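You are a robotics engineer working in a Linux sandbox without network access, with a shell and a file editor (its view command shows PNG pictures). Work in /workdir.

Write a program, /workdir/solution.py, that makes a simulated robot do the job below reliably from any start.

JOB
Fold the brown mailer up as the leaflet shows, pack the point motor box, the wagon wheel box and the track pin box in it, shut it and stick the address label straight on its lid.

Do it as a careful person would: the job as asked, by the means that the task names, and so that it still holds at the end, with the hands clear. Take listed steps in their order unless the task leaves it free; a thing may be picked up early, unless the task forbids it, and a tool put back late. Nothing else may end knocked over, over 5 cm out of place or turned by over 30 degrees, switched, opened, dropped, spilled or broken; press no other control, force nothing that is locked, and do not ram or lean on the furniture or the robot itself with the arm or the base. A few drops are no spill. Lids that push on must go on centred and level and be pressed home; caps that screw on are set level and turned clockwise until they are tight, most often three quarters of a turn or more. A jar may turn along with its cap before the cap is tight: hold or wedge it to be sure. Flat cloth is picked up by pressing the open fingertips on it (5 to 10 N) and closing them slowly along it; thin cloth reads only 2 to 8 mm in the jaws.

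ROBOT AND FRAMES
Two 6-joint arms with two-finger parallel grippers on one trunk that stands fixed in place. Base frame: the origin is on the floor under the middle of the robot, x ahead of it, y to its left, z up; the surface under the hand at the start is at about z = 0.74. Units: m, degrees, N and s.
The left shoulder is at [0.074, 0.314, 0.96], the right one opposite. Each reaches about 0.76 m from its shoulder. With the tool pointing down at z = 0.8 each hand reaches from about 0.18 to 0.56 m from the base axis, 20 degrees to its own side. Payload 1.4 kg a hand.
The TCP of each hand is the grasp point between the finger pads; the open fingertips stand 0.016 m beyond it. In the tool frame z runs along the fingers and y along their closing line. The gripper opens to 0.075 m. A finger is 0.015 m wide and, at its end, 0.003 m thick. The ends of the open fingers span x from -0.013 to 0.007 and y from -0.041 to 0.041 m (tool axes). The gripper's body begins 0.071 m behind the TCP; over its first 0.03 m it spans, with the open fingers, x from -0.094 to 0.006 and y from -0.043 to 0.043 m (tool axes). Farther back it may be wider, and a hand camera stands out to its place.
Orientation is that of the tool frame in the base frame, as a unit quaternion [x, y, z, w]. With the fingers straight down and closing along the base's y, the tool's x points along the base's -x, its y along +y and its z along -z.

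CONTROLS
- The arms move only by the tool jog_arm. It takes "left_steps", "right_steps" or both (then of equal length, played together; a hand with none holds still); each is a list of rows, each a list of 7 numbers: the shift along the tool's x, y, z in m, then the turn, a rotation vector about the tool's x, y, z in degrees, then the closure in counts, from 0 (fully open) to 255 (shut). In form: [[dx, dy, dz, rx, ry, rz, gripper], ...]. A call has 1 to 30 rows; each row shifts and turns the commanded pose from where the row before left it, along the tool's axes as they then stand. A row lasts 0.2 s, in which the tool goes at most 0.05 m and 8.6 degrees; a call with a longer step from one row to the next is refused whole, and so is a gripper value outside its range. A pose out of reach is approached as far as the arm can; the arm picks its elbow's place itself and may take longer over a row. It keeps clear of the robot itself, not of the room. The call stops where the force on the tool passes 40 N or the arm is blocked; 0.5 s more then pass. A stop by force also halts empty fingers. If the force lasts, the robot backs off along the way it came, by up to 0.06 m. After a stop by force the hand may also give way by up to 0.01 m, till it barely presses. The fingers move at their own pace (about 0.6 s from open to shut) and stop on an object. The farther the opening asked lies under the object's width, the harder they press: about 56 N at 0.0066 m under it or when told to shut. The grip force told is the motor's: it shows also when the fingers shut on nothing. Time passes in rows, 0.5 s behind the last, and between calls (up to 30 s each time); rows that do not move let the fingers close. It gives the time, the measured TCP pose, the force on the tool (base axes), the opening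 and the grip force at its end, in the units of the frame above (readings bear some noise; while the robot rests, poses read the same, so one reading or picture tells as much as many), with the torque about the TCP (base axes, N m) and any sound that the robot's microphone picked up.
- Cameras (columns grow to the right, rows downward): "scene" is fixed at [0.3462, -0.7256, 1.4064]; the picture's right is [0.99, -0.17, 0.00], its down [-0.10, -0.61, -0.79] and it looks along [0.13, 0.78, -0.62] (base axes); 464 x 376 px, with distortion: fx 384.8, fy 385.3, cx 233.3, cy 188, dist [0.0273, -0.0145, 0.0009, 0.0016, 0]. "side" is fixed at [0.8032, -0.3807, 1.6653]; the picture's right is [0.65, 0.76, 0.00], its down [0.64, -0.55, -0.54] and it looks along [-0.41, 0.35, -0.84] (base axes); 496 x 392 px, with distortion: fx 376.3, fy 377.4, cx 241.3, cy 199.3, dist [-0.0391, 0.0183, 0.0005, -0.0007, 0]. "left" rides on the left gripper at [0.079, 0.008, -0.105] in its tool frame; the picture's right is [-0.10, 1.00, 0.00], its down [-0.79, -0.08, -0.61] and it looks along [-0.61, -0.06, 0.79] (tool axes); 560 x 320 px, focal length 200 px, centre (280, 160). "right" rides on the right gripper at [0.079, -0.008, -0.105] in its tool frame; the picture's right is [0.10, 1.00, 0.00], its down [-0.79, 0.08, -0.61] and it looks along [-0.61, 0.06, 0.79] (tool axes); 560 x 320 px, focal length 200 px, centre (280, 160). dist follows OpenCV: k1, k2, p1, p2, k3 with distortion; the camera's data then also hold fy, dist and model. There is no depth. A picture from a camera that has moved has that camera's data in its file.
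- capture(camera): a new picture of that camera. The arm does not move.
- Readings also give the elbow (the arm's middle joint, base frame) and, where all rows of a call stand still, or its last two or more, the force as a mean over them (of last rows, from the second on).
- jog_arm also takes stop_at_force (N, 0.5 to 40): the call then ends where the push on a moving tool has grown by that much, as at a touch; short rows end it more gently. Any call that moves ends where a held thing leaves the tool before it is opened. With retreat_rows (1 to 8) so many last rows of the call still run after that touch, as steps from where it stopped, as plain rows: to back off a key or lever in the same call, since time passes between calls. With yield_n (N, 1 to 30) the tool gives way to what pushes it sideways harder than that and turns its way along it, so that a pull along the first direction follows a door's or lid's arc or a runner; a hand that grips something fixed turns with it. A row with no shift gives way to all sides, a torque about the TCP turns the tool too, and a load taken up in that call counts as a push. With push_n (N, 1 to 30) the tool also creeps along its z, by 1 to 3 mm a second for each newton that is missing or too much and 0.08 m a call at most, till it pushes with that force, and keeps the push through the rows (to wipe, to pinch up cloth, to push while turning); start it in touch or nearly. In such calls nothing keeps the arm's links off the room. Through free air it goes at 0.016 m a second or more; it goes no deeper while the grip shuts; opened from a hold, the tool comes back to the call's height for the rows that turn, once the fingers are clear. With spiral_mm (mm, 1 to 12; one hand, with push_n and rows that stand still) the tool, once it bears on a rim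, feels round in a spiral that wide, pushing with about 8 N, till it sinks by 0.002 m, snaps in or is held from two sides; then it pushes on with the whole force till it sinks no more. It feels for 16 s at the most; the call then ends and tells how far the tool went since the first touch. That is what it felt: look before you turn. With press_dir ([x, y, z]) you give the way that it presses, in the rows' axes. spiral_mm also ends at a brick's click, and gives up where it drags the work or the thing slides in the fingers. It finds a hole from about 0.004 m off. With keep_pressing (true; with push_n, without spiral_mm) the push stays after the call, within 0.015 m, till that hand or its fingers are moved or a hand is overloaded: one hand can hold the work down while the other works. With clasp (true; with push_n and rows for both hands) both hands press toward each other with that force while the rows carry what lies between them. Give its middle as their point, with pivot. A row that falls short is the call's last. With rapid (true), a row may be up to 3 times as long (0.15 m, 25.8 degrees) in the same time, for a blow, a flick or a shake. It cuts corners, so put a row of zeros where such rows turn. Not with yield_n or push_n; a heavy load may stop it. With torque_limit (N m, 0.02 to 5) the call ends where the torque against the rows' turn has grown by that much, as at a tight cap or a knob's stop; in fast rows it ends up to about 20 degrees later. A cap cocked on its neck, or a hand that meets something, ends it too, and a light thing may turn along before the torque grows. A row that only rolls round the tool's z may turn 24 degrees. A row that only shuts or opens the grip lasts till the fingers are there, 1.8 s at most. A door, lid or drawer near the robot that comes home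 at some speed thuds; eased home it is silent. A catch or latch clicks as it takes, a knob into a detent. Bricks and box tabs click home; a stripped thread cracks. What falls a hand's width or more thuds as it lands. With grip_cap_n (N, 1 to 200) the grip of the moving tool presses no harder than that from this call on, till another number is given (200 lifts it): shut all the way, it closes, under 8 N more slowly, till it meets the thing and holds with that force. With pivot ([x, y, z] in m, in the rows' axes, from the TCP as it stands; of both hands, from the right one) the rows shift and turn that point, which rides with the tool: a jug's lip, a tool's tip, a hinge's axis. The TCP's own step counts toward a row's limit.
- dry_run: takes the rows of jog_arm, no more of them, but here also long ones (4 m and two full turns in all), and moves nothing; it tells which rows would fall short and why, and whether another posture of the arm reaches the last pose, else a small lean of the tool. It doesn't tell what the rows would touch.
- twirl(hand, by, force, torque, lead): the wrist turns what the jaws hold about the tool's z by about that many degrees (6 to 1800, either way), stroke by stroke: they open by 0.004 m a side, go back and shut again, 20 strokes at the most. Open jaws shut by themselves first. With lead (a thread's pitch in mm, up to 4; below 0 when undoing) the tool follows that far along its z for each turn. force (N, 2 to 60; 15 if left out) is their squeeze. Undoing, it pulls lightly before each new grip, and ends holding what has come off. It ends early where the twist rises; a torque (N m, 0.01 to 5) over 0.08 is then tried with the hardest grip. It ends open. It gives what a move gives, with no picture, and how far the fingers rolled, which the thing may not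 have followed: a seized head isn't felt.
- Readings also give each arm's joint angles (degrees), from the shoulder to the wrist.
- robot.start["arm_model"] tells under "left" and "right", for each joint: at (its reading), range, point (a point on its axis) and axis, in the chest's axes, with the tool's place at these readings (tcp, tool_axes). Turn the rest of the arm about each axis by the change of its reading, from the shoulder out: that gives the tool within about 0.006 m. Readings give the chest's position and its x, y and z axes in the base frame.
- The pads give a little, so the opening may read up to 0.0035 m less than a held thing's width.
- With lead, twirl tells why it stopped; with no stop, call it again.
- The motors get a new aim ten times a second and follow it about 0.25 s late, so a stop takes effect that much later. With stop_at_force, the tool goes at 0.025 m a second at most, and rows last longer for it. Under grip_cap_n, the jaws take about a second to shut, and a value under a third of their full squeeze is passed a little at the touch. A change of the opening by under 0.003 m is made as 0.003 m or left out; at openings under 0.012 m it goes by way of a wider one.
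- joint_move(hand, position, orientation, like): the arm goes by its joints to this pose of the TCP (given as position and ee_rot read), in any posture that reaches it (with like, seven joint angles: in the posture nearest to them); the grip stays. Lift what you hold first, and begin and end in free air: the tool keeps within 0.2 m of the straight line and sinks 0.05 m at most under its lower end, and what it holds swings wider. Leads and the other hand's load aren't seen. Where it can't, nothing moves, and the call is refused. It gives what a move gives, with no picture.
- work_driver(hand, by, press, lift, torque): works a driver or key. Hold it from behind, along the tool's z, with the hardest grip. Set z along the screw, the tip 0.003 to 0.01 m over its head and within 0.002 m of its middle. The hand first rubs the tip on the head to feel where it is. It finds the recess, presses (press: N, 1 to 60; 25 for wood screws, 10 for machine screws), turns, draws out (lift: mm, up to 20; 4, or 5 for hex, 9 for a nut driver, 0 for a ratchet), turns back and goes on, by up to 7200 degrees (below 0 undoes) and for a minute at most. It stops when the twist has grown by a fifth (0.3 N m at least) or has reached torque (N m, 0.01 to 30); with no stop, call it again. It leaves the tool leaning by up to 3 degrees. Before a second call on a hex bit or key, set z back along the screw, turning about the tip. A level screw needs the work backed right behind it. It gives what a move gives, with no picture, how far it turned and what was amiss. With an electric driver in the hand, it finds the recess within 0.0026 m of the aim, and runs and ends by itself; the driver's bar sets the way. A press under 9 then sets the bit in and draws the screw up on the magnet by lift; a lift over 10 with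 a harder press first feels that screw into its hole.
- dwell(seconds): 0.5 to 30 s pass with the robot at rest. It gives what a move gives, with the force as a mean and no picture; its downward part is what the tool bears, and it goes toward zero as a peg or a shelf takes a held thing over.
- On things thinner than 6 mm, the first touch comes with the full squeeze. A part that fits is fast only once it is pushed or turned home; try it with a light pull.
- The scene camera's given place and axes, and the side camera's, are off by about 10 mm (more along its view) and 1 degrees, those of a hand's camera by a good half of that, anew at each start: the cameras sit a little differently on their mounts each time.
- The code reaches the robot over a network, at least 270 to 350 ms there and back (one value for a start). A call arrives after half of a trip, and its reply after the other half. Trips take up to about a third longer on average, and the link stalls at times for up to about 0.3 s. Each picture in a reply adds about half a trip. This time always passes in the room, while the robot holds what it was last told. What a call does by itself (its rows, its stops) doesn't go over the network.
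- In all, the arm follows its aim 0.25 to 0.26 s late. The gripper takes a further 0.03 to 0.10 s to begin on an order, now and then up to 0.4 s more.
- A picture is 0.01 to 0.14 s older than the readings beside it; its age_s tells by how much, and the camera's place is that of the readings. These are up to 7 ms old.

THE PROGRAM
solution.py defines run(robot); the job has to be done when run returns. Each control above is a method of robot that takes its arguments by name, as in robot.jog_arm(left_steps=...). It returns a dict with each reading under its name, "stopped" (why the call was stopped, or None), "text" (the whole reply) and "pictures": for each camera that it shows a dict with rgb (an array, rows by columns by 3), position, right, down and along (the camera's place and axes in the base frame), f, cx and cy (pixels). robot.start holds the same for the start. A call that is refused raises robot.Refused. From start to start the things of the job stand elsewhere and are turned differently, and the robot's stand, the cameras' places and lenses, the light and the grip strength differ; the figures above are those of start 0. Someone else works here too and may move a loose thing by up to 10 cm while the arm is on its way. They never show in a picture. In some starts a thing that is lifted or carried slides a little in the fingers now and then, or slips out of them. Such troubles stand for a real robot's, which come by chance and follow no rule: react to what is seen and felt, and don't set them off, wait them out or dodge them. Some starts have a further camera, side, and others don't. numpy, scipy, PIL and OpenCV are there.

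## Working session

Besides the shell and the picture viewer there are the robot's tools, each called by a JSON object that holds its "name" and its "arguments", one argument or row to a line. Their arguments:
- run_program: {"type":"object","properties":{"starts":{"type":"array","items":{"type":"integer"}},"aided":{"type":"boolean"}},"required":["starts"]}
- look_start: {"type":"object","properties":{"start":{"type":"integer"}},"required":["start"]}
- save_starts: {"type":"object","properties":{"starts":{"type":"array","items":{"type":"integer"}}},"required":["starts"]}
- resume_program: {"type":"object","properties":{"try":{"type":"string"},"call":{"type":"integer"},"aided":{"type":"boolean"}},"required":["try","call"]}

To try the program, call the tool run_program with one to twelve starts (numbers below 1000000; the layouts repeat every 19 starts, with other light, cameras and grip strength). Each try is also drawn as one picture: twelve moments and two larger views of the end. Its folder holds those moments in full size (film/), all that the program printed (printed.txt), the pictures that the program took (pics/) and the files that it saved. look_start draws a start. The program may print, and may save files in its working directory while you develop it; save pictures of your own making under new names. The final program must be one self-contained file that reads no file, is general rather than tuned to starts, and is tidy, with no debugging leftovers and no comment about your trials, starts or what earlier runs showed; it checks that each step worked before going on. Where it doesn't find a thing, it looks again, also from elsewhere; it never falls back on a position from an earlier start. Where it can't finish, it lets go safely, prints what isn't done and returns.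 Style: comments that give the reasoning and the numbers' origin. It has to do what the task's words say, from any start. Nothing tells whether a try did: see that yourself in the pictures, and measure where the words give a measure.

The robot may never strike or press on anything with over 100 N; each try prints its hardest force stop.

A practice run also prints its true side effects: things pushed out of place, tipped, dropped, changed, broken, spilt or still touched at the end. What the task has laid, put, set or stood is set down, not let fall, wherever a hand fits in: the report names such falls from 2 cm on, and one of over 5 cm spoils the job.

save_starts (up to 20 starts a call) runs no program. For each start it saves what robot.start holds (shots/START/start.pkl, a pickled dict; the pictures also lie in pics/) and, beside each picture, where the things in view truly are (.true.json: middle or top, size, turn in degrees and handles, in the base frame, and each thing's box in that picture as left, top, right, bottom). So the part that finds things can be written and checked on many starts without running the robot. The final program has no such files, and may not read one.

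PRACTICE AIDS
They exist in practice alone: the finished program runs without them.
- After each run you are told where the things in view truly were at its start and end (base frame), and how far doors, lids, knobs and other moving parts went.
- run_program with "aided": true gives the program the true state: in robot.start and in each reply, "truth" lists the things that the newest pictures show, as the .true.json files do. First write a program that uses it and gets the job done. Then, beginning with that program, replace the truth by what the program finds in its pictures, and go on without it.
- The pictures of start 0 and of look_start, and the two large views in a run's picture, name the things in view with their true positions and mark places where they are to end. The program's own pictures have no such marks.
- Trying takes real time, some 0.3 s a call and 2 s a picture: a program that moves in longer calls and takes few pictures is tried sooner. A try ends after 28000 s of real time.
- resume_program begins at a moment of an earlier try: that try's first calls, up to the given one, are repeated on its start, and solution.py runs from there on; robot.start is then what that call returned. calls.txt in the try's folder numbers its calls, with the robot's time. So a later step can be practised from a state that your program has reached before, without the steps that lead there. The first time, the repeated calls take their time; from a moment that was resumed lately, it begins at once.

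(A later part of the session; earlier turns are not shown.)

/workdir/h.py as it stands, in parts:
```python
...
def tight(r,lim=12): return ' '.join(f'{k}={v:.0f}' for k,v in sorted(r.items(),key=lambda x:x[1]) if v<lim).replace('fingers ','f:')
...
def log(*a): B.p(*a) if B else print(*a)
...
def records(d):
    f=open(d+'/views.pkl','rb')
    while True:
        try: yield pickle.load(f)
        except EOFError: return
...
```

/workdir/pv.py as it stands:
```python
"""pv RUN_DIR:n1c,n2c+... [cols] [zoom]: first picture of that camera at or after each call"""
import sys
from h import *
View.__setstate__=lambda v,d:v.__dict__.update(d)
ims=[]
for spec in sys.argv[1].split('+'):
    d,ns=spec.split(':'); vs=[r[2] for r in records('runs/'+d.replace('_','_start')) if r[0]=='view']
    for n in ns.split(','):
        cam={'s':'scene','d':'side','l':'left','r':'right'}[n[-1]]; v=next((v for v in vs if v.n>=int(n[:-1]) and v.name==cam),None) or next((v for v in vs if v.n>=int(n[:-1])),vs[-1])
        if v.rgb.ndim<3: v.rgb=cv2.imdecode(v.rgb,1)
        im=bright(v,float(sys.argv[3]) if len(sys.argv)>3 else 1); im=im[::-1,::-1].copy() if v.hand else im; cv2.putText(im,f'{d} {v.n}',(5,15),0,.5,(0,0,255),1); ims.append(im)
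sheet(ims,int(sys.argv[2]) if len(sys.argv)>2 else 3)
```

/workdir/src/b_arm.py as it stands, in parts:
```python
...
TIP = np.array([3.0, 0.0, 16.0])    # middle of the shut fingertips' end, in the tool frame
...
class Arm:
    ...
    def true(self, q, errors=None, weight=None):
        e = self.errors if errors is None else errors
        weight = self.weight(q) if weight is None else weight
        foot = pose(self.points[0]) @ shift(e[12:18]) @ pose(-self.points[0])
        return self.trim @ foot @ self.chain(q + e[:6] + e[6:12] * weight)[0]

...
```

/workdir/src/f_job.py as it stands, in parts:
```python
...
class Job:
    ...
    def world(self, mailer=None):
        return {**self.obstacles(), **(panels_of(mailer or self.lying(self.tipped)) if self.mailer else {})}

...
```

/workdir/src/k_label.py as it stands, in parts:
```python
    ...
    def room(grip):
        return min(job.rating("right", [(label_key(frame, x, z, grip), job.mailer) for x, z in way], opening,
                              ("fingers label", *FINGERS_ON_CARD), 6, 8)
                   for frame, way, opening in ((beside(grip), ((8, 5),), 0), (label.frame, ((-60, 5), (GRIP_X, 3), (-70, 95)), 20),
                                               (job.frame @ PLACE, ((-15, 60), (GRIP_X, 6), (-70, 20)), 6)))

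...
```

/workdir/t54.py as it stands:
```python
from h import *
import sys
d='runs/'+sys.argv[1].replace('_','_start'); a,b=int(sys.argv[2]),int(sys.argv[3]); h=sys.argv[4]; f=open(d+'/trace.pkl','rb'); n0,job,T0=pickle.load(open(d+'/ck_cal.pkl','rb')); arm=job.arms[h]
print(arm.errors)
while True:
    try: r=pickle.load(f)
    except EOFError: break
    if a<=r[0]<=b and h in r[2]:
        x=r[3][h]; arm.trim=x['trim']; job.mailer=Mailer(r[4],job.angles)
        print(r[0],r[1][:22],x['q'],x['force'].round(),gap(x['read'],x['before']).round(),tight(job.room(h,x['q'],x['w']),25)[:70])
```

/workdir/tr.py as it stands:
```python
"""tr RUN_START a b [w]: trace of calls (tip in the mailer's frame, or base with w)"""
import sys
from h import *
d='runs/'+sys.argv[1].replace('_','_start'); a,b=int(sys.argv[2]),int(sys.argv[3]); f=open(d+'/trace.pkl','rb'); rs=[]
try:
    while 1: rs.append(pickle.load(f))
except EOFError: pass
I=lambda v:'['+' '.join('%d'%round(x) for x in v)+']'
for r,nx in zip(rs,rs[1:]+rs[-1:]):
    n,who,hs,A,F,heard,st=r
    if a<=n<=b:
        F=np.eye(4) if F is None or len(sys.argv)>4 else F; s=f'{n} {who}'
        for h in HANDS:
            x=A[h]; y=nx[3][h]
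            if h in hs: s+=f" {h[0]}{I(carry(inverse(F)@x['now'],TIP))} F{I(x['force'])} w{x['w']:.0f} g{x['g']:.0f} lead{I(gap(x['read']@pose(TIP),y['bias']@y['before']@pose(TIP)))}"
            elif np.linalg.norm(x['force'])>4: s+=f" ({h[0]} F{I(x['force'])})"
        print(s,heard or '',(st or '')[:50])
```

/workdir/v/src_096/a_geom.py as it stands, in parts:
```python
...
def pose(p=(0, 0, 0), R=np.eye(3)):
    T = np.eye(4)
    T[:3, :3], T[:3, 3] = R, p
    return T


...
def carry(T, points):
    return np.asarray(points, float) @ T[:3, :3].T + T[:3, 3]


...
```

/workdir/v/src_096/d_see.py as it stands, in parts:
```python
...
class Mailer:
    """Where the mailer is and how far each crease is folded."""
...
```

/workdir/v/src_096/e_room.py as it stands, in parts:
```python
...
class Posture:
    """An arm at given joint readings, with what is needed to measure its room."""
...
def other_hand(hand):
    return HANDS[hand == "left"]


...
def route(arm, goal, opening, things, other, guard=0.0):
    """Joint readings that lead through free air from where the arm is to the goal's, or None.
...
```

```bash
cd /workdir; python3 tr.py 098_93 44 86 w | grep -v settle | cut -c1-140 | tail -22; python3 t54.py 098_93 79 85 left | cut -c1-170; grep -h "robot's body" runs/098_start93/notes.txt | cut -c1-600 | head -3;  python3 pv.py 098_93:86s 1 2
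```

```text
49 touch:354 press:238 r[407 -250 743] F[1 -1 2] w0 g36 lead[0 -2 -2 0 0 0]  
50 bear:348 touch:355 r[407 -250 742] F[-1 0 3] w0 g36 lead[0 -2 -3 0 0 0]  
51 bear:348 touch:355 r[407 -250 742] F[-1 -1 6] w0 g36 lead[0 -1 -3 0 0 0]  
52 travel:132 approach:167 l[478 -4 759] F[0 0 0] w0 g40 lead[-3 2 -4 0 0 0] (r F[-2 0 8])  
54 approach:174 slide:37 l[476 0 756] F[1 0 -1] w0 g40 lead[1 0 0 0 0 0] (r F[-1 0 7])  
56 touch:354 press:238 l[473 7 740] F[-1 0 8] w0 g40 lead[-3 5 -8 1 0 0] (r F[-2 -1 7])  
57 bear:348 touch:355 l[473 6 740] F[1 0 13] w0 g40 lead[-2 6 -10 2 0 0] (r F[-1 -1 6])  
58 slide:50 slide:61 l[468 5 744] F[5 1 12] w0 g40 lead[-26 10 -11 3 6 0] (r F[-1 -1 8])  
60 slide:50 slide:61 l[455 5 744] F[7 2 11] w0 g40 lead[-40 12 -13 2 9 -1] (r F[-2 -3 9])  
62 slide:50 slide:61 l[430 6 744] F[6 0 12] w0 g40 lead[-43 12 -14 3 9 -1] (r F[-2 -2 9])  
64 slide:50 slide:61 l[405 5 744] F[6 2 13] w0 g40 lead[-47 13 -14 2 10 -1] (r F[0 -2 9])  
66 slide:50 slide:61 l[379 3 743] F[7 3 15] w0 g40 lead[-49 13 -14 2 11 -1] (r F[-1 -2 8])  
68 slide:50 slide:61 l[360 -1 743] F[7 3 16] w0 g40 lead[-49 14 -14 2 11 -1] (r F[-1 -1 8])  
70 slide:50 slide:61 l[352 -2 743] F[6 3 15] w0 g40 lead[-46 14 -13 2 10 -1] (r F[-1 0 8])  
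72 lift:243 slide:62 (l F[6 3 16]) r[410 -250 768] F[1 0 -1] w0 g36 lead[0 1 1 0 0 0]  
73 slide:50 slide:63 l[328 7 744] F[5 -3 11] w0 g40 lead[-34 30 -15 6 7 -1]  
75 slide:50 slide:63 l[315 28 743] F[4 -5 12] w0 g40 lead[-28 36 -15 8 5 -1]  
77 slide:50 slide:63 l[307 51 743] F[2 -6 13] w0 g40 lead[-25 40 -17 10 4 -1]  
79 slide:50 slide:63 l[303 76 743] F[3 -7 16] w0 g40 lead[-23 43 -18 11 4 -1]  
81 slide:50 slide:63 l[301 92 743] F[2 -6 15] w0 g40 lead[-23 56 -18 11 3 0]  
83 slide:50 slide:63 l[299 122 744] F[0 -6 13] w0 g40 lead[-20 48 -14 9 3 0]  
85 lift:243 slide:64 l[298 126 744] F[2 -6 12] w0 g40 lead[-20 47 12 10 3 0]  
[ 0.   1.   0.1  2.2  2.4 -0.5  0.   0.  -0.1  0.5  0.6  0.   5.6 -7.2 -2.8 -0.4 -0.9 -0.  -1.6  3.1 -0.1 -0.7  0.  -0.3]
79 slide:50 slide:63 [ 32.3  24.4 137.3  -6.6  74.7  21. ] [ 3. -7. 16.] [-25.  16. -14.  11.   5.  -1.] stand=-8 f:left outer=-1 f:table=0 f:left top=3 f:left inner=7 f:
81 slide:50 slide:63 [ 29.6  23.2 139.4  -6.9  73.3  18.4] [ 2. -6. 15.] [-25.  28. -14.  12.   4.  -0.] stand=-9 f:left outer=-1 f:table=1 f:left top=8 f:left front ear=
83 slide:50 slide:63 [ 25.3  20.9 141.6  -4.4  73.2  13.4] [ 0. -6. 13.] [  1. -30.  -1.  -2.  -0.   0.] stand=-10 f:left outer=0 f:left top=1 f:table=2 f:left inner=4 f:
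85 lift:243 slide:64 [ 25.4  20.5 141.6  -3.3  74.4  13. ] [ 2. -6. 12.] [  3. -10.  -1.  -3.  -0.   0.] stand=-12 f:left outer=-1 f:table=2 f:left front ear=5 f:left top
left hand out of reach, approached as far as the arm can: row 2 (row 2: the arm would meet the robot's body; short by 0.004 m and 0.0 degrees)
left hand out of reach, approached as far as the arm can: row 1 (row 1: the arm would meet the robot's body; short by 0.003 m and 1.0 degrees)
```

View /workdir/v/a.png

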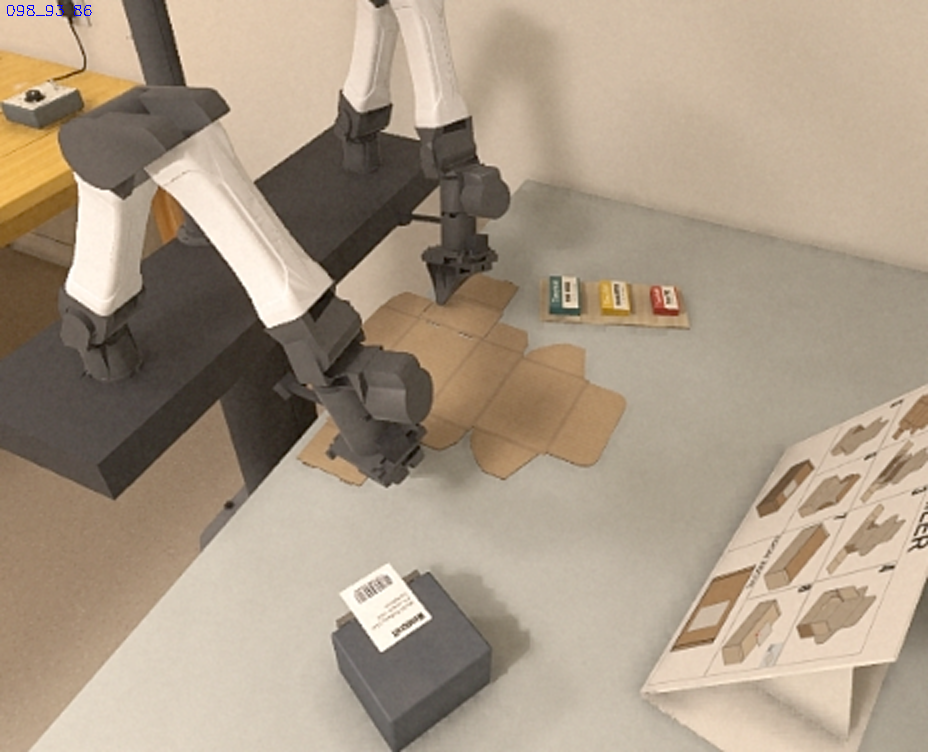

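```bash
cd /workdir; cat runs/09*/notes.txt runs/08*/notes.txt 2>/dev/null | grep "out of reach" | sed -E 's/[0-9]+\.[0-9]+/N/g; s/row [0-9]+/row N/g; s/rows [0-9, ]+/rows N/; s/(left|right)/H/g' | cut -c1-230 | sort | uniq -c | sort -rn | head -12; grep -l "robot's body" runs/0[89]*/notes.txt; grep -B3 -A22 "row 1: the arm would meet" runs/098_start93/notes.txt | cut -c1-250 | head -12
```

```text
     77 H hand out of reach, approached as far as the arm can: row N (row N: the arm would meet the robot's body; short by N m and N degrees)
     27 H hand out of reach, approached as far as the arm can: row N (row N: joint 4 at its end (1 is at the shoulder); short by N m and N degrees)
     17 H hand out of reach, approached as far as the arm can: row N (row N: the arm would meet the other arm; short by N m and N degrees)
runs/082_start29/notes.txt
runs/090_start21/notes.txt
runs/090_start23/notes.txt
runs/090_start24/notes.txt
runs/090_start26/notes.txt
runs/094_start47/notes.txt
runs/094_start48/notes.txt
runs/095_start59/notes.txt
runs/095_start62/notes.txt
runs/095_start67/notes.txt
runs/098_start85/notes.txt
runs/098_start89/notes.txt
runs/098_start93/notes.txt
left_grasp_force: 40.1
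left_joint angles: [25.4, 20.5, 0.0, 141.6, -3.3, 74.4, 13.0]
left_elbow: [0.1609, 0.252, 1.2068]
left hand out of reach, approached as far as the arm can: row 1 (row 1: the arm would meet the robot's body; short by 0.003 m and 1.0 degrees)
right_position: [0.4072, -0.2485, 0.7797]
right_ee_rot: [0.141, 0.982, 0.068, 0.103]
right_ft_force: [0.3, 0.0, 0.0]
right_moment: [0.0, 0.02, 0.03]
right_gripper_width: 0.0
right_grasp_force: 36.2
right_joint angles: [3.5, 29.2, 0.0, 116.9, 20.7, 84.8, 20.4]
right_elbow: [0.2079, -0.2911, 1.1909]
```

```bash
cd /workdir; cat > t72.py <<'E'
import glob,re,pickle
from h import *
for d in sorted(glob.glob('runs/09[4-8]_start*')):
    try: L=open(d+'/log.txt').read(); f=open(d+'/trace.pkl','rb')
    except: continue
    N={int(m[1]):(m[2],m[3],m[4][:45]) for m in re.finditer(r"NOTE (\d+) (left|right) hand out of reach, approa\w* row (\d+) \(row \d+: (.*)",L)}
    if not N: continue
    rs=[]
    try:
        while 1: rs.append(pickle.load(f))
    except EOFError: pass
    for r,nx in zip(rs,rs[1:]):
        if r[0] in N:
            h,row,why=N[r[0]]; x=r[3][h]; y=nx[3][h]
            print(d[5:],r[0],h[0],'row',row,why[-36:],r[1][:30],gap(x['read']@pose(TIP),y['bias']@y['before']@pose(TIP)).round()[:3],x['force'].round())
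E
python3 t72.py | cut -c1-170 | awk 'NR%2==1' | head -30
```

```text
094_start47 106 l row 1 ould meet the robot's body; short by slide:51 slide:64 [-41.  -3.  -8.] [ 3.  3. 14.]
094_start47 110 l row 1 ould meet the robot's body; short by slide:51 slide:64 [-41. -16.  -8.] [ 5.  4. 16.]
094_start48 71 l row 1 ould meet the robot's body; short by slide:51 slide:62 [-68.  10.  -6.] [ 7.  5. 17.]
094_start48 75 l row 1 ould meet the robot's body; short by slide:51 slide:62 [-82.   8.  -1.] [ 8.  5. 19.]
094_start48 80 l row 1 ould meet the robot's body; short by slide:51 slide:64 [-92.  64.   7.] [ 7.  3. 16.]
095_start59 91 l row 1 ould meet the robot's body; short by slide:51 slide:62 [-58.   6.  -6.] [ 5.  4. 15.]
095_start59 95 l row 1 ould meet the robot's body; short by slide:51 slide:62 [-67.   5.  -4.] [ 6.  4. 15.]
095_start62 61 l row 3 ould meet the robot's body; short by slide:51 slide:62 [-49.  16. -18.] [ 6.  1. 16.]
095_start67 69 l row 1 ould meet the robot's body; short by slide:51 slide:62 [-57.  13. -10.] [ 7.  3. 17.]
095_start67 74 l row 1 ould meet the robot's body; short by slide:51 slide:64 [-69.  67.  -4.] [ 7.  2. 15.]
098_start85 104 l row 1 ould meet the robot's body; short by slide:50 slide:61 [-49.   6.  -8.] [ 6.  4. 12.]
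098_start85 108 l row 1 ould meet the robot's body; short by slide:50 slide:61 [-59.   6.  -7.] [ 6.  3. 12.]
098_start85 112 l row 1 ould meet the robot's body; short by slide:50 slide:61 [-69.   6.  -6.] [ 5.  2. 12.]
098_start85 117 l row 1 ould meet the robot's body; short by slide:50 slide:63 [-78.  -2.  -5.] [ 6.  3. 13.]
098_start85 121 l row 1 ould meet the robot's body; short by slide:50 slide:63 [-87. -11.  -4.] [ 5.  3. 13.]
098_start85 125 l row 1 ould meet the robot's body; short by slide:50 slide:63 [-97. -19.  -3.] [ 5.  2. 13.]
098_start85 129 l row 1 ould meet the robot's body; short by slide:50 slide:63 [-106.  -27.   -2.] [ 5.  3. 13.]
098_start85 133 l row 1 ould meet the robot's body; short by slide:50 slide:63 [-115.  -35.   -1.] [ 5.  2. 13.]
098_start93 85 l row 1 ould meet the robot's body; short by lift:243 slide:64 [-20.  47.  12.] [ 2. -6. 12.]
```

```bash
cd /workdir; python3 tr.py 098_80 455 468 w | cut -c1-150; python3 t54.py 098_80 456 460 left | cut -c1-200; ./lg 098_80 ears front 30;  python3 pv.py 098_80:458s,467s,468d 3 1.3; ls runs/098_start80/pics | grep png | awk -F_ '$1>454 && $1<475' | tr '\n' ' '
```

```text
455 grasp:387 release:248 l[348 81 789] F[0 0 0] w16 g0 lead[0 0 2 0 0 0] (r F[1 -3 12])  
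456 release:249 turn_front_ear:299 l[347 81 833] F[0 0 -1] w16 g0 lead[1 0 2 0 0 0] (r F[1 -3 12])  
459 lift:243 fold_ends:359 r[344 -159 770] F[0 0 0] w0 g44 lead[2 -1 0 0 0 0]  
460 travel:132 approach:167 l[349 114 806] F[1 1 6] w3 g58 lead[0 0 0 0 0 0]  stopped in row 6 (left hand): the force on the too
461 let_go:260 insist:281 l[349 117 805] F[1 0 1] w16 g0 lead[0 -3 1 -1 0 0]  
462 let_go:267 insist:281 l[350 135 844] F[0 0 0] w16 g0 lead[1 -2 3 -1 0 0]  
463 let_go:260 insist:281 r[345 -155 770] F[0 0 -1] w14 g0 lead[2 0 1 0 0 0]  
464 let_go:267 insist:281 r[342 -168 812] F[0 0 -2] w14 g0 lead[3 0 1 0 0 0]  
465 travel:132 park:161 l[320 370 955] F[1 0 0] w16 g0 lead[0 0 -6 -1 1 0]  
466 travel:132 park:161 r[318 -368 947] F[1 0 1] w14 g0 lead[2 -2 3 -1 0 0]  
[-0.4  0.6 -0.1  2.4 -2.1 -3.9  0.   0.   0.   0.4  0.7 -0.  10.   1.1 -4.2  0.  -1.1  0.2  4.4  5.2 -7.  -0.6  0.3  0. ]
456 release:249 turn_front [34.9 32.  93.2 52.9 91.9 37.9] [ 0.  0. -1.] [ -0.  -1. -44.  -1.  -0.   0.] 
460 travel:132 approach:16 [ 17.7  29.  111.4  33.3  64.6  24.1] [1. 1. 6.] [ -2. -43.  31.  26.  -5.  -1.] 
CHECK ears 209 466s cpu18 [348 1] 3
[226] check 2v 0.80/439 e[-1 -1 0] back=25/25
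[228] approach 1v 0.78/123 e[-0 -1 -0] back=25/25
[242] check 2v 0.80/401 moved[2.9 0.7 0 ] e[-1 -1 -0] back=39/39
[274] drive 1v 0.92/311 moved[-12.3 -0.8 -6.1] e[2 -2 -0] 
[276] check 1v 0.89/315 e[1 -1 -1] 
[301] check 1v 0.85/292 e[0 -1 -0] 
CHECK back 301 624s cpu24 [432 -0] 0
[317] nip 2v 0.87/431 e[-1 -1 -0] front=10/10
 !! folding the front panel: the left hand finds no free way to [304 34 774]
[330] check 2v 0.91/634 e[0 -1 -0] front=10
[332] approach 1v 0.75/116 e[0 -1 0] back=39/31
[337] approach 2v 0.89/425 e[-1 -0 -0] back=39/31
 bear 0 4 [-3.6 1.6 8.7] 760.4
 bear 0 4 [-1.1 0.5 4.5] 760.8
[356] check 2v 0.89/447 moved[2.9 0.8 -1 ] e[0 -2 -0] front=46/47 back=39/31
[360] approach 2v 0.87/449 e[0 -1 -0] back=39/31
 touch right 5.5 [1 -2 20]
[368] approach 1v 0.64/83 moved[-0.7 3.9 0.3] e[-1 3 -0] back=39/31
[379] fold 2v 0.84/388 moved[2.1 -3.5 -0.8] e[0 -0 0] front=150/143 back=39/31 LFear=0/-12 RFear=0/-12
[389] check 4v 0.83/744 e[1 -0 0] front=86/88 back=39/31 LFear=-16/-18 RFear=-17/-18
[393] approach 2v 0.85/436 e[1 -0 0] back=39/31
 touch right 5.8 [2 -3 20]
[402] approach 1v 0.61/116 e[-1 2 0] back=39/31
[413] fold 2v 0.84/387 e[1 -0 0] front=153/148 back=39/31 LFear=-16/-27 RFear=-17/-27
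[423] check 4v 0.83/740 e[-0 -0 0] front=90/91 back=39/31 LFear=-21/-25 RFear=-24/-25
CHECK front 423 902s cpu50 [440 5] -2
455_right.png 456_scene.png 459_left.png 468_scene.png 471_right.png 
```

View /workdir/v/a.png

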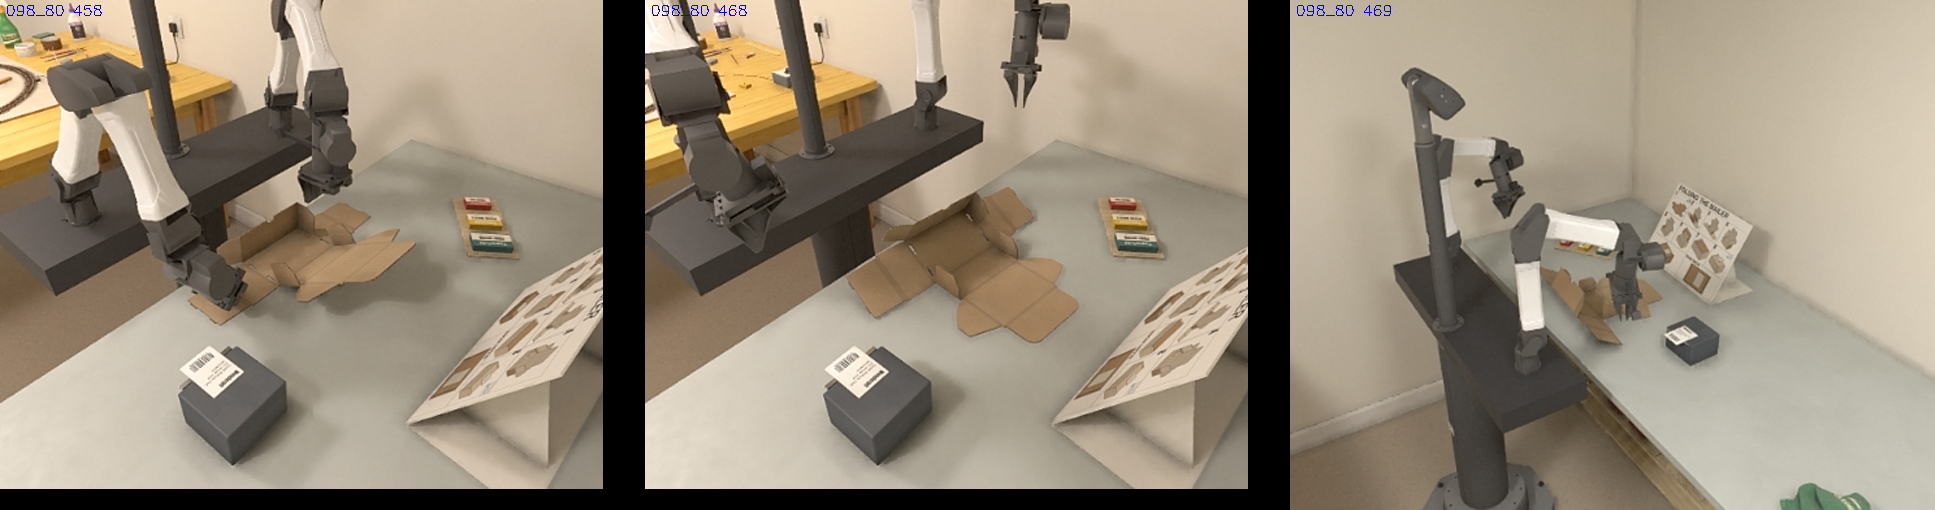

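```bash
cd /workdir; python3 tr.py 098_80 316 332 w | cut -c1-150; python3 t54.py 098_80 318 328 right | cut -c1-200;  python3 t54.py 098_80 318 328 left | cut -c1-200; cat src/h_sides.py
```

```text
318 travel:132 travel:128 l[321 371 950] F[2 0 1] w74 g0 lead[-1 -1 0 0 0 0]  
319 travel:132 approach:167 r[436 -38 757] F[-2 -1 1] w0 g45 lead[1 3 -1 0 0 0]  
321 approach:174 hold:228 r[439 -35 757] F[-1 0 1] w0 g44 lead[0 1 -1 0 0 0]  
322 settle:384 approach:175 r[438 -34 755] F[-1 -1 1] w0 g44 lead[0 2 0 0 0 0]  
323 settle:384 approach:175 r[438 -32 756] F[-1 -1 0] w0 g44 lead[1 1 -1 0 0 0]  
324 settle:384 approach:175 r[439 -34 756] F[-1 0 1] w0 g44 lead[0 1 0 0 0 0]  
325 touch:354 press:238 r[427 -40 739] F[-2 -6 25] w0 g44 lead[-12 -15 -18 -5 2 0]  
326 let_go:260 insist:281 r[435 -31 752] F[-1 -1 0] w15 g0 lead[2 -1 -3 -1 0 0]  
327 let_go:267 insist:281 r[439 -35 799] F[1 0 0] w15 g0 lead[0 0 3 0 0 0]  
328 travel:132 park:161 r[320 -371 948] F[1 0 1] w15 g0 lead[0 1 2 0 0 0]  
331 travel:132 approach:167 r[440 -34 756] F[-2 -1 1] w0 g44 lead[1 0 0 0 0 0]  
[-0.4  1.  -0.4  3.4 -1.8  3.9  0.   0.   0.   0.4  0.6 -0.2 11.  -4.2 -3.3 -0.3 -1.  -0.2  1.9  1.5 -9.9  0.2 -1.   0.3]
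319 travel:132 approach:16 [ 27.8  39.2 105.5   6.   76.6  27.1] [-2. -1.  1.] [-113. -341.  190.  -26.  -16.   60.] f:floor=11 f:table=14
321 approach:174 hold:228 [ 27.9  40.  104.3   6.4  75.8  27.2] [-1. -0.  1.] [-1. -1. -0. -0. -0. -0.] f:floor=12 f:table=15
322 settle:384 approach:17 [ 28.   40.3 104.2   6.3  75.8  27.2] [-1. -1.  1.] [ 1. -1.  2.  0. -0. -0.] f:floor=10 f:table=13
323 settle:384 approach:17 [ 28.3  40.4 103.5   7.   76.   27.3] [-1. -1. -0.] [-0. -2. -1.  0. -0. -0.] f:floor=11 f:table=14
324 settle:384 approach:17 [ 28.   40.4 103.9   6.6  75.9  27.6] [-1. -0.  1.] [-0.  2.  1. -0. -0.  1.] f:floor=10 f:table=13
325 touch:354 press:238 [ 28.1  42.1 104.4   7.6  76.1  27.3] [-2. -6. 25.] [11.  7. 18.  2. -3. -0.] f:table=-3 f:floor=-1
326 let_go:260 insist:281 [ 28.   41.8 104.1   5.4  74.6  27.9] [-1. -1.  0.] [-31. -32. -31.  -9.   6.   0.] f:floor=4 f:table=7
327 let_go:267 insist:281 [ 27.   34.5 104.9   9.6  74.   27.7] [1. 0. 0.] [-12.  -3. -55.  -4.   3.   0.] 
328 travel:132 park:161 [-18.1  -4.  110.5  68.   72.2 -86.8] [1. 0. 1.] [ 115.  344. -149.   29.   17.  -59.] 
[-0.4  0.6 -0.1  2.4 -2.1 -3.9  0.   0.   0.   0.4  0.7 -0.  10.   1.1 -4.2  0.  -1.1  0.2  4.4  5.2 -7.  -0.6  0.3  0. ]
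318 travel:132 travel:128 [-18.3  -3.2 109.1  69.5  72.9 -79.3] [ 2. -0.  1.] [  12. -358. -177.    7.   13.  -26.] 


# ---------------------------------------------------------------- the double side walls

def side_angles(hand, outer, roll):
    """A side wall with its outer leaf at `outer`, and its two upper creases bent by `roll` in all."""
    return {hand + " outer": outer, hand + " top": roll / 2, hand + " inner": roll / 2}


def on_leaf(hand, angles, x, r, z=0.0):
    """A point of a side wall's inner leaf, r from its crease and z over its underside, in the mailer's frame."""
    return carry(unfold(angles)[hand + " inner"], (x, SIDE[hand] * (HALF_Y + WALL + STRIP + r), z))


def scoop_key(hand, point, depth=0.0):
    """The hand, 30 mm open and leaning outward, with its outer pad so deep under a point of the mailer's frame."""
    k = SIDE[hand]
    return fork(point, -32 * k, 0, 0, TIP + (0, 15 * k, -depth))


def lift_side(job, hand, x=-15):
    """Scoop the inner leaf up, pinch it and stand the whole wall up once, so that a finger will get behind it.

    The other hand heels the mailer over meanwhile, which lifts the leaf's edge some 35 mm off the table.
    """
    rig, k, holder = job.rig, SIDE[hand], job.arms[other_hand(hand)]
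    edge, upright = on_leaf(hand, job.angles, x, INNER), holder.true(holder.aim_q)
    heel = np.interp(edge[2], (0, 35), (6.5, 0))

    def beside(out, up=0):
        return job.frame @ scoop_key(hand, (x, edge[1] + k * out, max(edge[2] - 10, 8) + up))

    def scooped(outer, roll, depth):
        return job.frame @ scoop_key(hand, on_leaf(hand, side_angles(hand, outer, roll), x, INNER), depth)

    def held(outer, roll, pitch=24):
        point = on_leaf(hand, side_angles(hand, outer, roll), x, INNER - 20, CARD / 2)
        return job.frame @ fork(point, -k * (90 - outer - roll), pitch)

    job.approach(hand, lambda: beside(12, 8), 30)
    rig.go(holder.name, about(carry(job.frame, (0, -k * HALF_Y, 0)), job.frame[:3, 0], k * heel) @ upright, speed=40, slack=15)
    rig.go(hand, beside(6), beside(-7), *([scooped(5, 16, 12)] if edge[2] < 30 else []), speed=50)
    rig.go(holder.name, upright, speed=40, slack=15)
    rig.go(hand, scooped(8, 34, 14), held(10, 48, 0), speed=50)
    rig.pinch(hand, 0.8, 6)
    rig.go(hand, held(20, 42, 5), held(40, 30, 12), held(60, 24), held(75, 20), held(90, 16), speed=70, slack=30, may_stop=True)
    rig.go(hand, held(75, 18), held(60, 20), held(48, 22), speed=80)
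    job.expect(side_angles(hand, 42, 21))
    job.release(hand, 25, 35)
    job.see(hand, {hand + " outer": (0, 60), hand + " top": (0, 30)}, least=2)


# The inner fingertip's way as it rolls a side wall in: the outer leaf's angle, the roll, the hand's
# lean outward, and how far from its crease the inner leaf is pushed.
ROLL = ((27, 14, 48, 30), (45, 20, 50, 26), (65, 22, 50, 26), (85, 25, 50, 30), (90, 30, 50, 45), (90, 35, 48, 58),
        (90, 55, 38, 62), (90, 75, 26, 64), (90, 95, 16, 65), (90, 115, 12, 66), (90, 135, 8, 66), (90, 150, 4, 66),
        (90, 165, 0, 64), (90, 173, 0, 61), (90, 180, 0, 59))


def roll_key(hand, outer, roll, lean, r):
    """Pose and opening; toward the end the outer finger backs the outer leaf, so that the jaws' forces cancel."""
    k = SIDE[hand]
    point = on_leaf(hand, side_angles(hand, outer, roll), -13, r, -1 if roll > 60 else -3)
    opening = min(OPEN, (95.5 - k * point[1]) / cosd(lean)) if roll > 80 else np.interp(outer, (27, 65), (45, OPEN))
    return fork(point, -k * lean, 25, 0, TIP - (0, k * opening / 2, 0)), opening


def sprung_key(hand, outer):
    """For a wall that has sprung half open: the outer finger lies along the outer leaf, the inner one reaches over the other."""
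    k = SIDE[hand]
    point = carry(unfold({hand + " outer": outer})[hand + " outer"], (-13, k * (HALF_Y + 64), -1))
    return fork(point, -k * (90 - outer), 25, 0, TIP + (0, 32 * k, 0)), 64


def roll_side(job, hand):
    rig, outer = job.rig, job.angles[hand + " outer"]

    def key(way, out=0):
        return job.frame @ pose((0, SIDE[hand] * out, 0)) @ way[0], way[1]

    ways = [roll_key(hand, *step) for step in ROLL]
    if job.angles[hand + " top"] > 38:
        ways[:9] = [sprung_key(hand, a) for a in np.linspace(outer - 8, 90, 5)]
        job.approach(hand, lambda: withdrawn(key(ways[0], 6)[0], 25), ways[0][1])
    else:
        job.approach(hand, lambda: key(ways[0], 25)[0], ways[0][1])
    rig.go(hand, *map(key, ways[:-5]), speed=60)
    job.expect(side_angles(hand, 90, 115))
    rig.go(hand, *map(key, ways[-5:-3]), speed=50)
    rig.go(hand, *map(key, ways[-3:]), speed=20)
    rig.grasp(hand, 7, may_stop=True)
    job.expect(side_angles(hand, 90, 180))
    rig.grasp(hand, 16, may_stop=True)


def wall_key(job, hand, z=40, x=-13, pitch=25, on=TIP):
    """Astride a finished side wall."""
    return job.frame @ fork((x, SIDE[hand] * 89.9, z), 0, pitch, 0, on)


def grip_wall(job, hand):
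    job.approach(hand, lambda: wall_key(job, hand, 95), 24)
    job.rig.go(hand, wall_key(job, hand))
    job.rig.settle(hand)
    job.rig.pinch(hand, 5, 13)
    job.busy.add(hand)


def leave_wall(job, hand):
    job.rig.grasp(hand, 20, may_stop=True)
    job.rig.go(hand, wall_key(job, hand, 100), slack=20)
    job.busy.discard(hand)


def move_tray(job, goal):
    grip_wall(job, "left")
    carry_along(job, "left", lambda: wall_key(job, "left"), goal)
    leave_wall(job, "left")


def hold_back_up(job):
    """Hold the back wall upright to within a degree or so: leaning in, it would bar the inner leaves' way."""
    if "left" not in job.busy and on_leaf("left", job.angles, 0, 0)[2] < 12:
        job.hold("left", [(0, 130), (-15, 150)], 10, [ear_key(job, job.angles["back"], 0), ear_key(job, 90, 49)], [{}, {"back": 90}])
    elif "left" not in job.busy:        # the side wall no longer lies flat
        take_front(job, "left", job.frame, 45, (40,))
    key, angle = stroke(job, 91, (110, 28), (49, 46, 52, 55, 43))
    (job.release if job.arms["left"].opening > 0.8 else job.lift)("left")
    for _ in range(3):
        job.see(ranges={"back": (70, 97)}, least=2, doubt=0.8)
        if abs(job.angles["back"] - 89.7) < 1:
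            break
        angle += np.clip(89.7 - job.angles["back"], -8, 8)
        job.rig.go("right", raised(key(angle), -1), speed=30, slack=15)
    if abs(job.angles["back"] - 89.7) > 3:
        raise Trouble("the back wall does not stand upright")


def seat_wall(job, hand, home):
    """Press a side wall down with the palm until `home` says that its tabs are in the floor; that takes 20 to 30 N.

    Only a hard squeeze brings the inner leaf over its slots, and only a light one lets it slide down; so the two take turns.
    """
    rig, arm = job.rig, job.arms[hand]

    def key(z):
        return wall_key(job, hand, z, 22, 40, TIP + (3, 0, 16))

    rig.go(hand, key(16), speed=50)
    rig.settle(hand, 3)
    rig.grasp(hand, 0, grip_cap_n=8)
    rig.go(hand, key(4), speed=30)
    rig.bear(hand, 12)
    for force, squeeze in ((0, 35), (22, 12), (22, 5), (30, 45), (30, 12), (33, 4), (33, 0)):
        for _ in range(6):
            if not home() and np.linalg.norm(arm.force) < force:
                rig.go(hand, raised(arm.true(arm.aim_q), -1.2), speed=25, slack=15, may_stop=True)
        if squeeze and not home():
            rig.grasp(hand, 0, grip_cap_n=squeeze, may_stop=True)
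    job.expect(side_angles(hand, 90, 180))
    rig.go(hand, (key(12), 12), (key(14), 24), may_stop=True, grip_cap_n=200)
    rig.go(hand, (key(25), 30), key(90), may_stop=True)


def fold_side(job, hand, steady):
    """Roll a side wall in over the ears; `steady` has the other hand take its hold."""
    rig, (outer, top, _) = job.rig, side_angles(hand, 0, 0)
    heard, presses, mishaps = rig.clicks, [], []

    def home():
        return rig.clicks >= heard + 2      # each of the two tabs clicks

    def work():
        if job.angles[outer] < 28:
            lift_side(job, hand)
        if job.angles[outer] > 84:
            job.approach(hand, lambda: wall_key(job, hand, 95), 24)
        elif job.angles[outer] >= 28:
            roll_side(job, hand)
        if job.angles[outer] > 84:
            seat_wall(job, hand, home)
            presses.append(home())

    def act():
        if other_hand(hand) not in job.busy:
            steady()
        try:
            work()
        except Trouble as trouble:      # the other hand's hold is worth keeping
            mishaps.append(trouble)
            if len(mishaps) % 3 == 0:
                raise
            print(f"rolling the {hand} side wall in: {trouble}")
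            job.let_go(hand)

    def check():
        """A wall whose tabs have missed their slots springs half open; one that stays through three presses counts as home."""
        held, rolled = "right" in job.busy or hand == "right" or home(), job.angles[top] > 50
        if not held and job.angles["back"] > 50:
            job.expect({"back": 39})
        if rolled and not home():
            job.expect(side_angles(hand, 52, 112))
        job.see(hand, {**({} if held else {"back": (28, 94)}), **({outer: (36, 94)} if rolled else {outer: (0, 70), top: (0, 60)})}, least=2)
        if job.angles[outer] > 84:
            job.expect(side_angles(hand, 90, 180))
        return job.angles[outer] > 84 and (home() or len(presses) > 2)

    job.insist(f"rolling the {hand} side wall in", act, check, 7)


def side_station(job, hand, y):
    """Close to the robot, where a hand can lean outward, and with room beside the wall for it."""
    k = SIDE[hand]
    hands = [(scoop_key(hand, (-15, 256 * k, 8)), 30), (pose((0, 25 * k, 0)) @ roll_key(hand, *ROLL[0])[0], 45)]
    return job.station((365, y, 0), (14, 40, 5), [{"back": 90}], hands)


def fold_sides(job):
    def hold_back():
        shift_mailer(job, lambda: side_station(job, "left", -10), drag)
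        hold_back_up(job)

    def hold_left():
        grip_wall(job, "left")
        if "right" in job.busy:
            job.release("right")
        job.park("right")
        carry_along(job, "left", lambda: wall_key(job, "left"), side_station(job, "right", 10))

    fold_side(job, "left", hold_back)
    B_MARK(job, "left")
    fold_side(job, "right", hold_left)
    if "left" in job.busy:
        leave_wall(job, "left")
    B_MARK(job, "tray")
```

```bash
cd /workdir; cat > t73.py <<'E'
from h import *
d='runs/'+sys.argv[1].replace('_','_start'); a,b=int(sys.argv[2]),int(sys.argv[3]); names=sys.argv[4:]
for r in records(d):
    if r[0]=='view' and a<=r[1]<=b:
        T=r[3]; print(r[1],r[2].name,[(n,T[n].get('now'),T[n]['tilt']) for n in names if n in T and T[n]['n']==r[1]],end='; ')
E
python3 t73.py 098_80 240 338 'back wall' | sed 's/back wall//g'; echo;  python3 tr.py 098_80 299 318 w | cut -c1-150; python3 pv.py 098_80:301s,317s,330s 3 1.3
```

```text
299 lift:243 slide:62 l[428 127 767] F[1 -1 -1] w0 g43 lead[-1 0 2 0 0 0] (r F[-5 -1 11])  
300 lift:243 slide:64 r[439 -132 770] F[0 0 -2] w0 g45 lead[3 -1 3 0 0 0]  
302 travel:132 travel:128 r[321 -373 950] F[2 0 1] w0 g44 lead[-1 3 0 0 0 0]  
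303 travel:132 approach:167 l[335 35 756] F[0 0 0] w75 g0 lead[0 0 0 0 0 -1]  
305 approach:174 nip:96 l[333 36 756] F[0 1 0] w75 g0 lead[0 1 0 0 0 0]  
306 touch:354 nip:97 l[333 33 744] F[0 2 0] w75 g0 lead[-1 0 -2 0 0 0]  
307 bear:348 touch:355 l[333 32 742] F[0 1 3] w75 g0 lead[-1 0 -2 0 0 0]  
308 bear:348 touch:355 l[333 33 742] F[1 0 6] w75 g0 lead[-1 0 -3 0 0 0]  
309 nip:98 stand_up:177 l[341 30 745] F[-1 1 0] w75 g0 lead[0 1 -1 0 0 0]  
310 nip:100 stand_up:177 l[338 30 740] F[2 -1 20] w75 g0 lead[-15 8 -10 1 3 0]  
311 grasp:387 nip:102 l[338 30 740] F[0 -2 20] w70 g8 lead[-14 7 -10 1 3 0]  
312 nip:110 stand_up:177 l[345 30 760] F[-3 0 8] w70 g5 lead[6 -4 -9 -1 -1 -1]  
313 nip:111 stand_up:177 l[340 30 749] F[0 -1 14] w69 g4 lead[-4 2 -6 0 1 -1]  
314 grasp:387 nip:112 l[338 30 750] F[-1 -1 13] w74 g0 lead[-2 2 -6 0 0 -1]  
315 nip:114 stand_up:177 l[334 28 772] F[1 -1 -2] w74 g0 lead[-2 1 2 0 0 0]  
318 travel:132 travel:128 l[321 371 950] F[2 0 1] w74 g0 lead[-1 -1 0 0 0 0]  Traceback (most recent call last):
  File "/workdir/t73.py", line 5, in <module>
    T=r[3]; print(r[1],r[2].name,[(n,T[n].get('now'),T[n]['tilt']) for n in names if n in T and T[n]['n']==r[1]],end='; ')
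                                                     ~~~~^^^^^^^^
KeyError: 'tilt'
```

View /workdir/v/a.png

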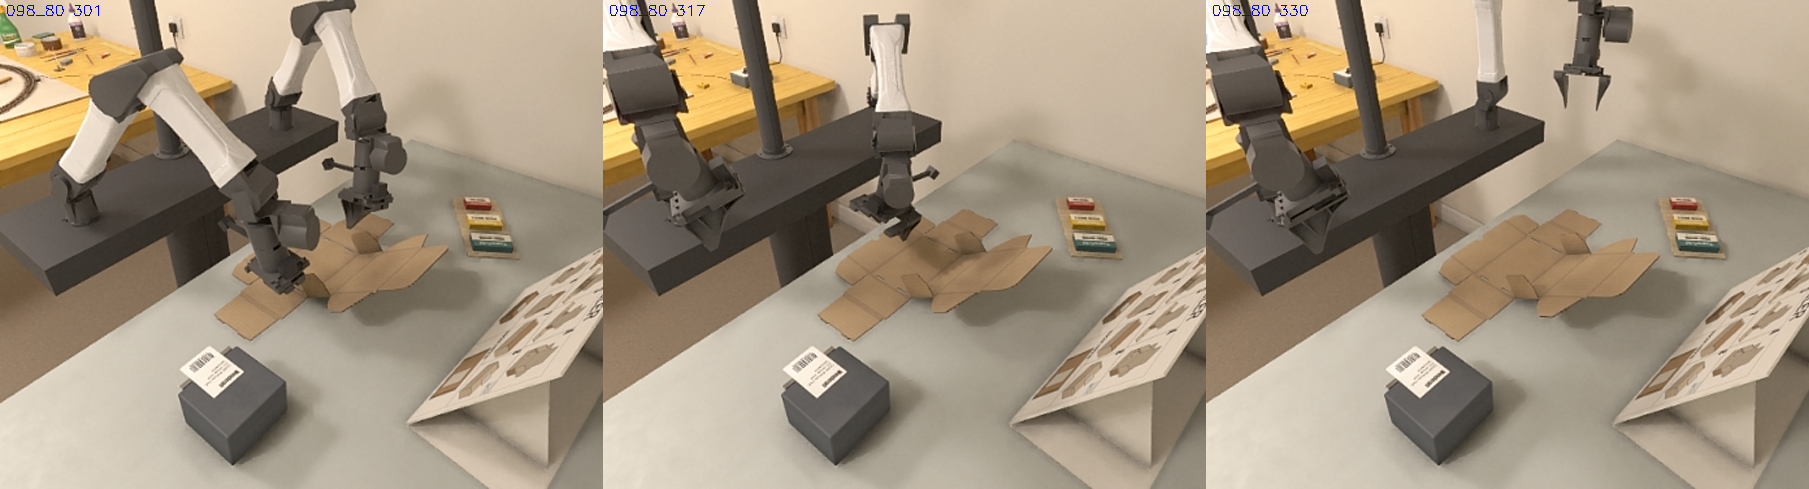

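```bash
cd /workdir; sed -i "s/,T\[n\]\['tilt'\])/)/" t73.py; python3 t73.py 098_80 240 338 'back wall' | sed 's/back wall//g; s/[0-9]* [a-z]* \[\]; //g'; echo; cat t54.py; python3 tr.py 098_80 328 337 w | cut -c1-150
```

```text
241 right [('', 39.3)]; 242 scene [('', 39.3)]; 244 right [('', 39.3)]; 279 left [('', 34.7)]; 304 left [('', 34.6)]; 316 left [('', 34.6)]; 317 scene [('', 34.6)]; 320 right [('', 34.6)]; 332 right [('', 31.1)]; 336 left [('', 31.1)]; 337 scene [('', 31.1)]; 
from h import *
import sys
d='runs/'+sys.argv[1].replace('_','_start'); a,b=int(sys.argv[2]),int(sys.argv[3]); h=sys.argv[4]; f=open(d+'/trace.pkl','rb'); n0,job,T0=pickle.load(open(d+'/ck_cal.pkl','rb')); arm=job.arms[h]
print(arm.errors)
while True:
    try: r=pickle.load(f)
    except EOFError: break
    if a<=r[0]<=b and h in r[2]:
        x=r[3][h]; arm.trim=x['trim']; job.mailer=Mailer(r[4],job.angles)
        print(r[0],r[1][:22],x['q'],x['force'].round(),gap(x['read'],x['before']).round(),tight(job.room(h,x['q'],x['w']),25)[:70])
328 travel:132 park:161 r[320 -371 948] F[1 0 1] w15 g0 lead[0 1 2 0 0 0]  
331 travel:132 approach:167 r[440 -34 756] F[-2 -1 1] w0 g44 lead[1 0 0 0 0 0]  
333 approach:174 hold:228 r[441 -34 756] F[-2 -1 0] w0 g44 lead[0 0 0 0 0 0]  
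334 touch:354 press:238 r[429 -40 740] F[0 -5 22] w0 g44 lead[-12 -17 -19 -6 2 0]  
335 travel:132 approach:167 l[315 34 758] F[0 1 0] w30 g0 lead[-3 0 1 0 0 0] (r F[0 -4 21])  
```

```bash
cd /workdir; cat > t74.py <<'E'
from h import *
d='runs/'+sys.argv[1].replace('_','_start'); a,b=int(sys.argv[2]),int(sys.argv[3]); f=open(d+'/trace.pkl','rb'); n0,job,T0=pickle.load(open(d+f'/ck_{sys.argv[4]}.pkl','rb'))
rs=[]
try:
    while 1: rs.append(pickle.load(f))
except EOFError: pass
for p,r in zip(rs,rs[1:]):
    if a<=r[0]<=b and r[1].startswith(('travel','let_go')):
        h=r[2][0]; o=other_hand(h); arm=job.arms[h]; job.mailer=Mailer(r[4],job.angles)
        for x in HANDS: job.arms[x].aim_q=p[3][x]['q']; job.arms[x].trim=r[3][x]['trim']
        w=max(p[3][h]['w'],r[3][h]['w']); goal=r[3][h]['q']
        way=route(arm,goal,w,job.world(),Posture(job.arms[o])) if r[1].startswith('travel') else [goal]
        if way is None: print(r[0],'none'); continue
        qs=[arm.aim_q]+way; worst={}
        for q0,q1 in zip(qs,qs[1:]):
            for t in np.linspace(0,1,15):
                for k,v in job.room(h,q0+t*(q1-q0),w).items(): worst[k]=min(worst.get(k,99),v)
        print(r[0],h[0],r[1][:24],[carry(arm.true(q),TIP).round().astype(int).tolist() for q in qs],tight({k:v for k,v in worst.items() if any(s in k for s in('lid','wing','tuck','back'))},40)[:100])
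E
python3 t74.py 098_80 243 336 back; python3 tr.py 098_80 243 279 w | grep -v "settle\|bear" | cut -c1-150
```

```text
243 r travel:132 approach:167 [[414, -83, 816], [388, -109, 842], [448, -122, 848], [356, -122, 756]] f:right back ear=5 lid=25 tuck=26 back=26 f:tuck=26 right wing=26 right back ear=27 f:back=28
251 l travel:132 approach:167 [[321, 371, 949], [346, 132, 758]] left back ear=26 left wing=29 f:lid=29 back=29 lid=30 f:left back ear=35 f:back=35 f:left wing=38
277 r travel:132 travel:128 [[358, -122, 766], [319, -374, 948]] f:back=27 f:right back ear=32 f:lid=33 f:right wing=33 right back ear=34 back=38
278 l travel:132 approach:167 [[434, 133, 768], [429, 126, 755]] lid=30 f:left back ear=36 left back ear=37
286 r travel:132 approach:167 [[320, -374, 948], [387, -129, 756]] f:lid=26 right wing=27 f:right back ear=32 right back ear=33 lid=34 back=36 f:right wing=37
302 r travel:132 travel:128 [[438, -133, 766], [321, -373, 950]] right wing=25 f:right wing=25 f:right back ear=30 f:lid=32
303 l travel:132 approach:167 [[428, 126, 766], [420, 137, 809], [334, 35, 756]] f:left back ear=20 back=25 left back ear=25 left wing=27 f:lid=28 f:left wing=32 lid=37
318 l travel:132 travel:128 [[333, 29, 770], [321, 371, 950]] f:left back ear=26 left back ear=26 f:lid=29 lid=33 f:back=33
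319 r travel:132 approach:167 [[321, -373, 950], [320, -240, 940], [436, -39, 757]] f:right back ear=13 right back ear=23 lid=26 f:lid=28 back=30 right wing=35 f:right wing=39 f:left b
326 r let_go:260 insist:281 [[427, -41, 744], [435, -32, 752]] f:right back ear=5 right back ear=13 f:left back ear=32 f:back=36 right wing=37
327 r let_go:267 insist:281 [[435, -32, 752], [439, -35, 799]] f:right back ear=7 right back ear=15 right wing=26 f:left back ear=32 f:back=36
328 r travel:132 park:161 [[439, -35, 793], [321, -371, 948]] f:right back ear=20 right wing=27 lid=29 right back ear=31 f:right wing=36
331 r travel:132 approach:167 [[321, -371, 948], [320, -240, 940], [440, -35, 756]] f:right back ear=10 right back ear=22 f:lid=25 back=29 f:left back ear=34 right wing=34 f:right wing
335 none
243 travel:132 approach:167 r[356 -122 756] F[0 1 -1] w0 g44 lead[0 -2 0 0 0 0]  
245 approach:174 slide:37 r[355 -122 755] F[1 1 0] w0 g44 lead[1 0 1 0 0 0]  
249 touch:354 press:238 r[353 -124 743] F[-1 -1 0] w0 g45 lead[0 0 -1 0 0 0]  
251 travel:132 approach:167 l[346 132 757] F[0 0 0] w0 g43 lead[-1 2 -2 0 0 0] (r F[-1 -1 4])  
253 approach:174 slide:37 l[346 132 757] F[0 -1 0] w0 g43 lead[0 2 -1 0 0 0] (r F[0 -2 5])  
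257 touch:354 press:238 l[338 140 741] F[0 1 12] w0 g43 lead[-2 4 -3 1 0 0] (r F[-1 -1 5])  
258 slide:50 slide:61 l[339 141 744] F[-4 2 12] w0 g43 lead[8 3 -3 1 -2 0] (r F[-2 -1 4])  
260 slide:50 slide:61 l[340 142 743] F[-5 0 15] w0 g42 lead[19 3 -3 1 -4 0] (r F[2 0 8])  
262 slide:50 slide:61 l[344 143 743] F[-5 0 9] w0 g44 lead[26 3 -2 1 -6 0] (r F[1 -1 6])  
264 slide:50 slide:61 l[347 143 743] F[-7 -1 14] w0 g43 lead[32 2 -3 2 -7 0] (r F[0 0 5])  
266 slide:50 slide:61 l[352 143 743] F[-6 1 12] w0 g43 lead[33 2 -3 2 -8 0] (r F[0 0 5])  
268 lift:243 slide:62 (l F[-7 1 13]) r[357 -122 767] F[0 0 -2] w0 g43 lead[1 2 3 0 0 0]  
269 slide:50 slide:63 l[388 141 743] F[-4 1 11] w0 g42 lead[25 2 -3 1 -6 0]  
271 slide:50 slide:63 l[416 139 743] F[-6 1 10] w0 g43 lead[25 3 -4 2 -6 0]  
273 slide:50 slide:63 l[430 138 743] F[-6 1 12] w0 g43 lead[27 4 -5 2 -6 0]  
275 lift:243 slide:64 l[433 134 767] F[0 0 -2] w0 g43 lead[1 0 4 0 0 0]  
277 travel:132 travel:128 r[319 -374 948] F[-1 -1 -1] w0 g44 lead[1 4 2 0 0 0]  
278 travel:132 approach:167 l[430 126 754] F[0 -1 0] w0 g43 lead[0 0 2 0 0 -1]  
```

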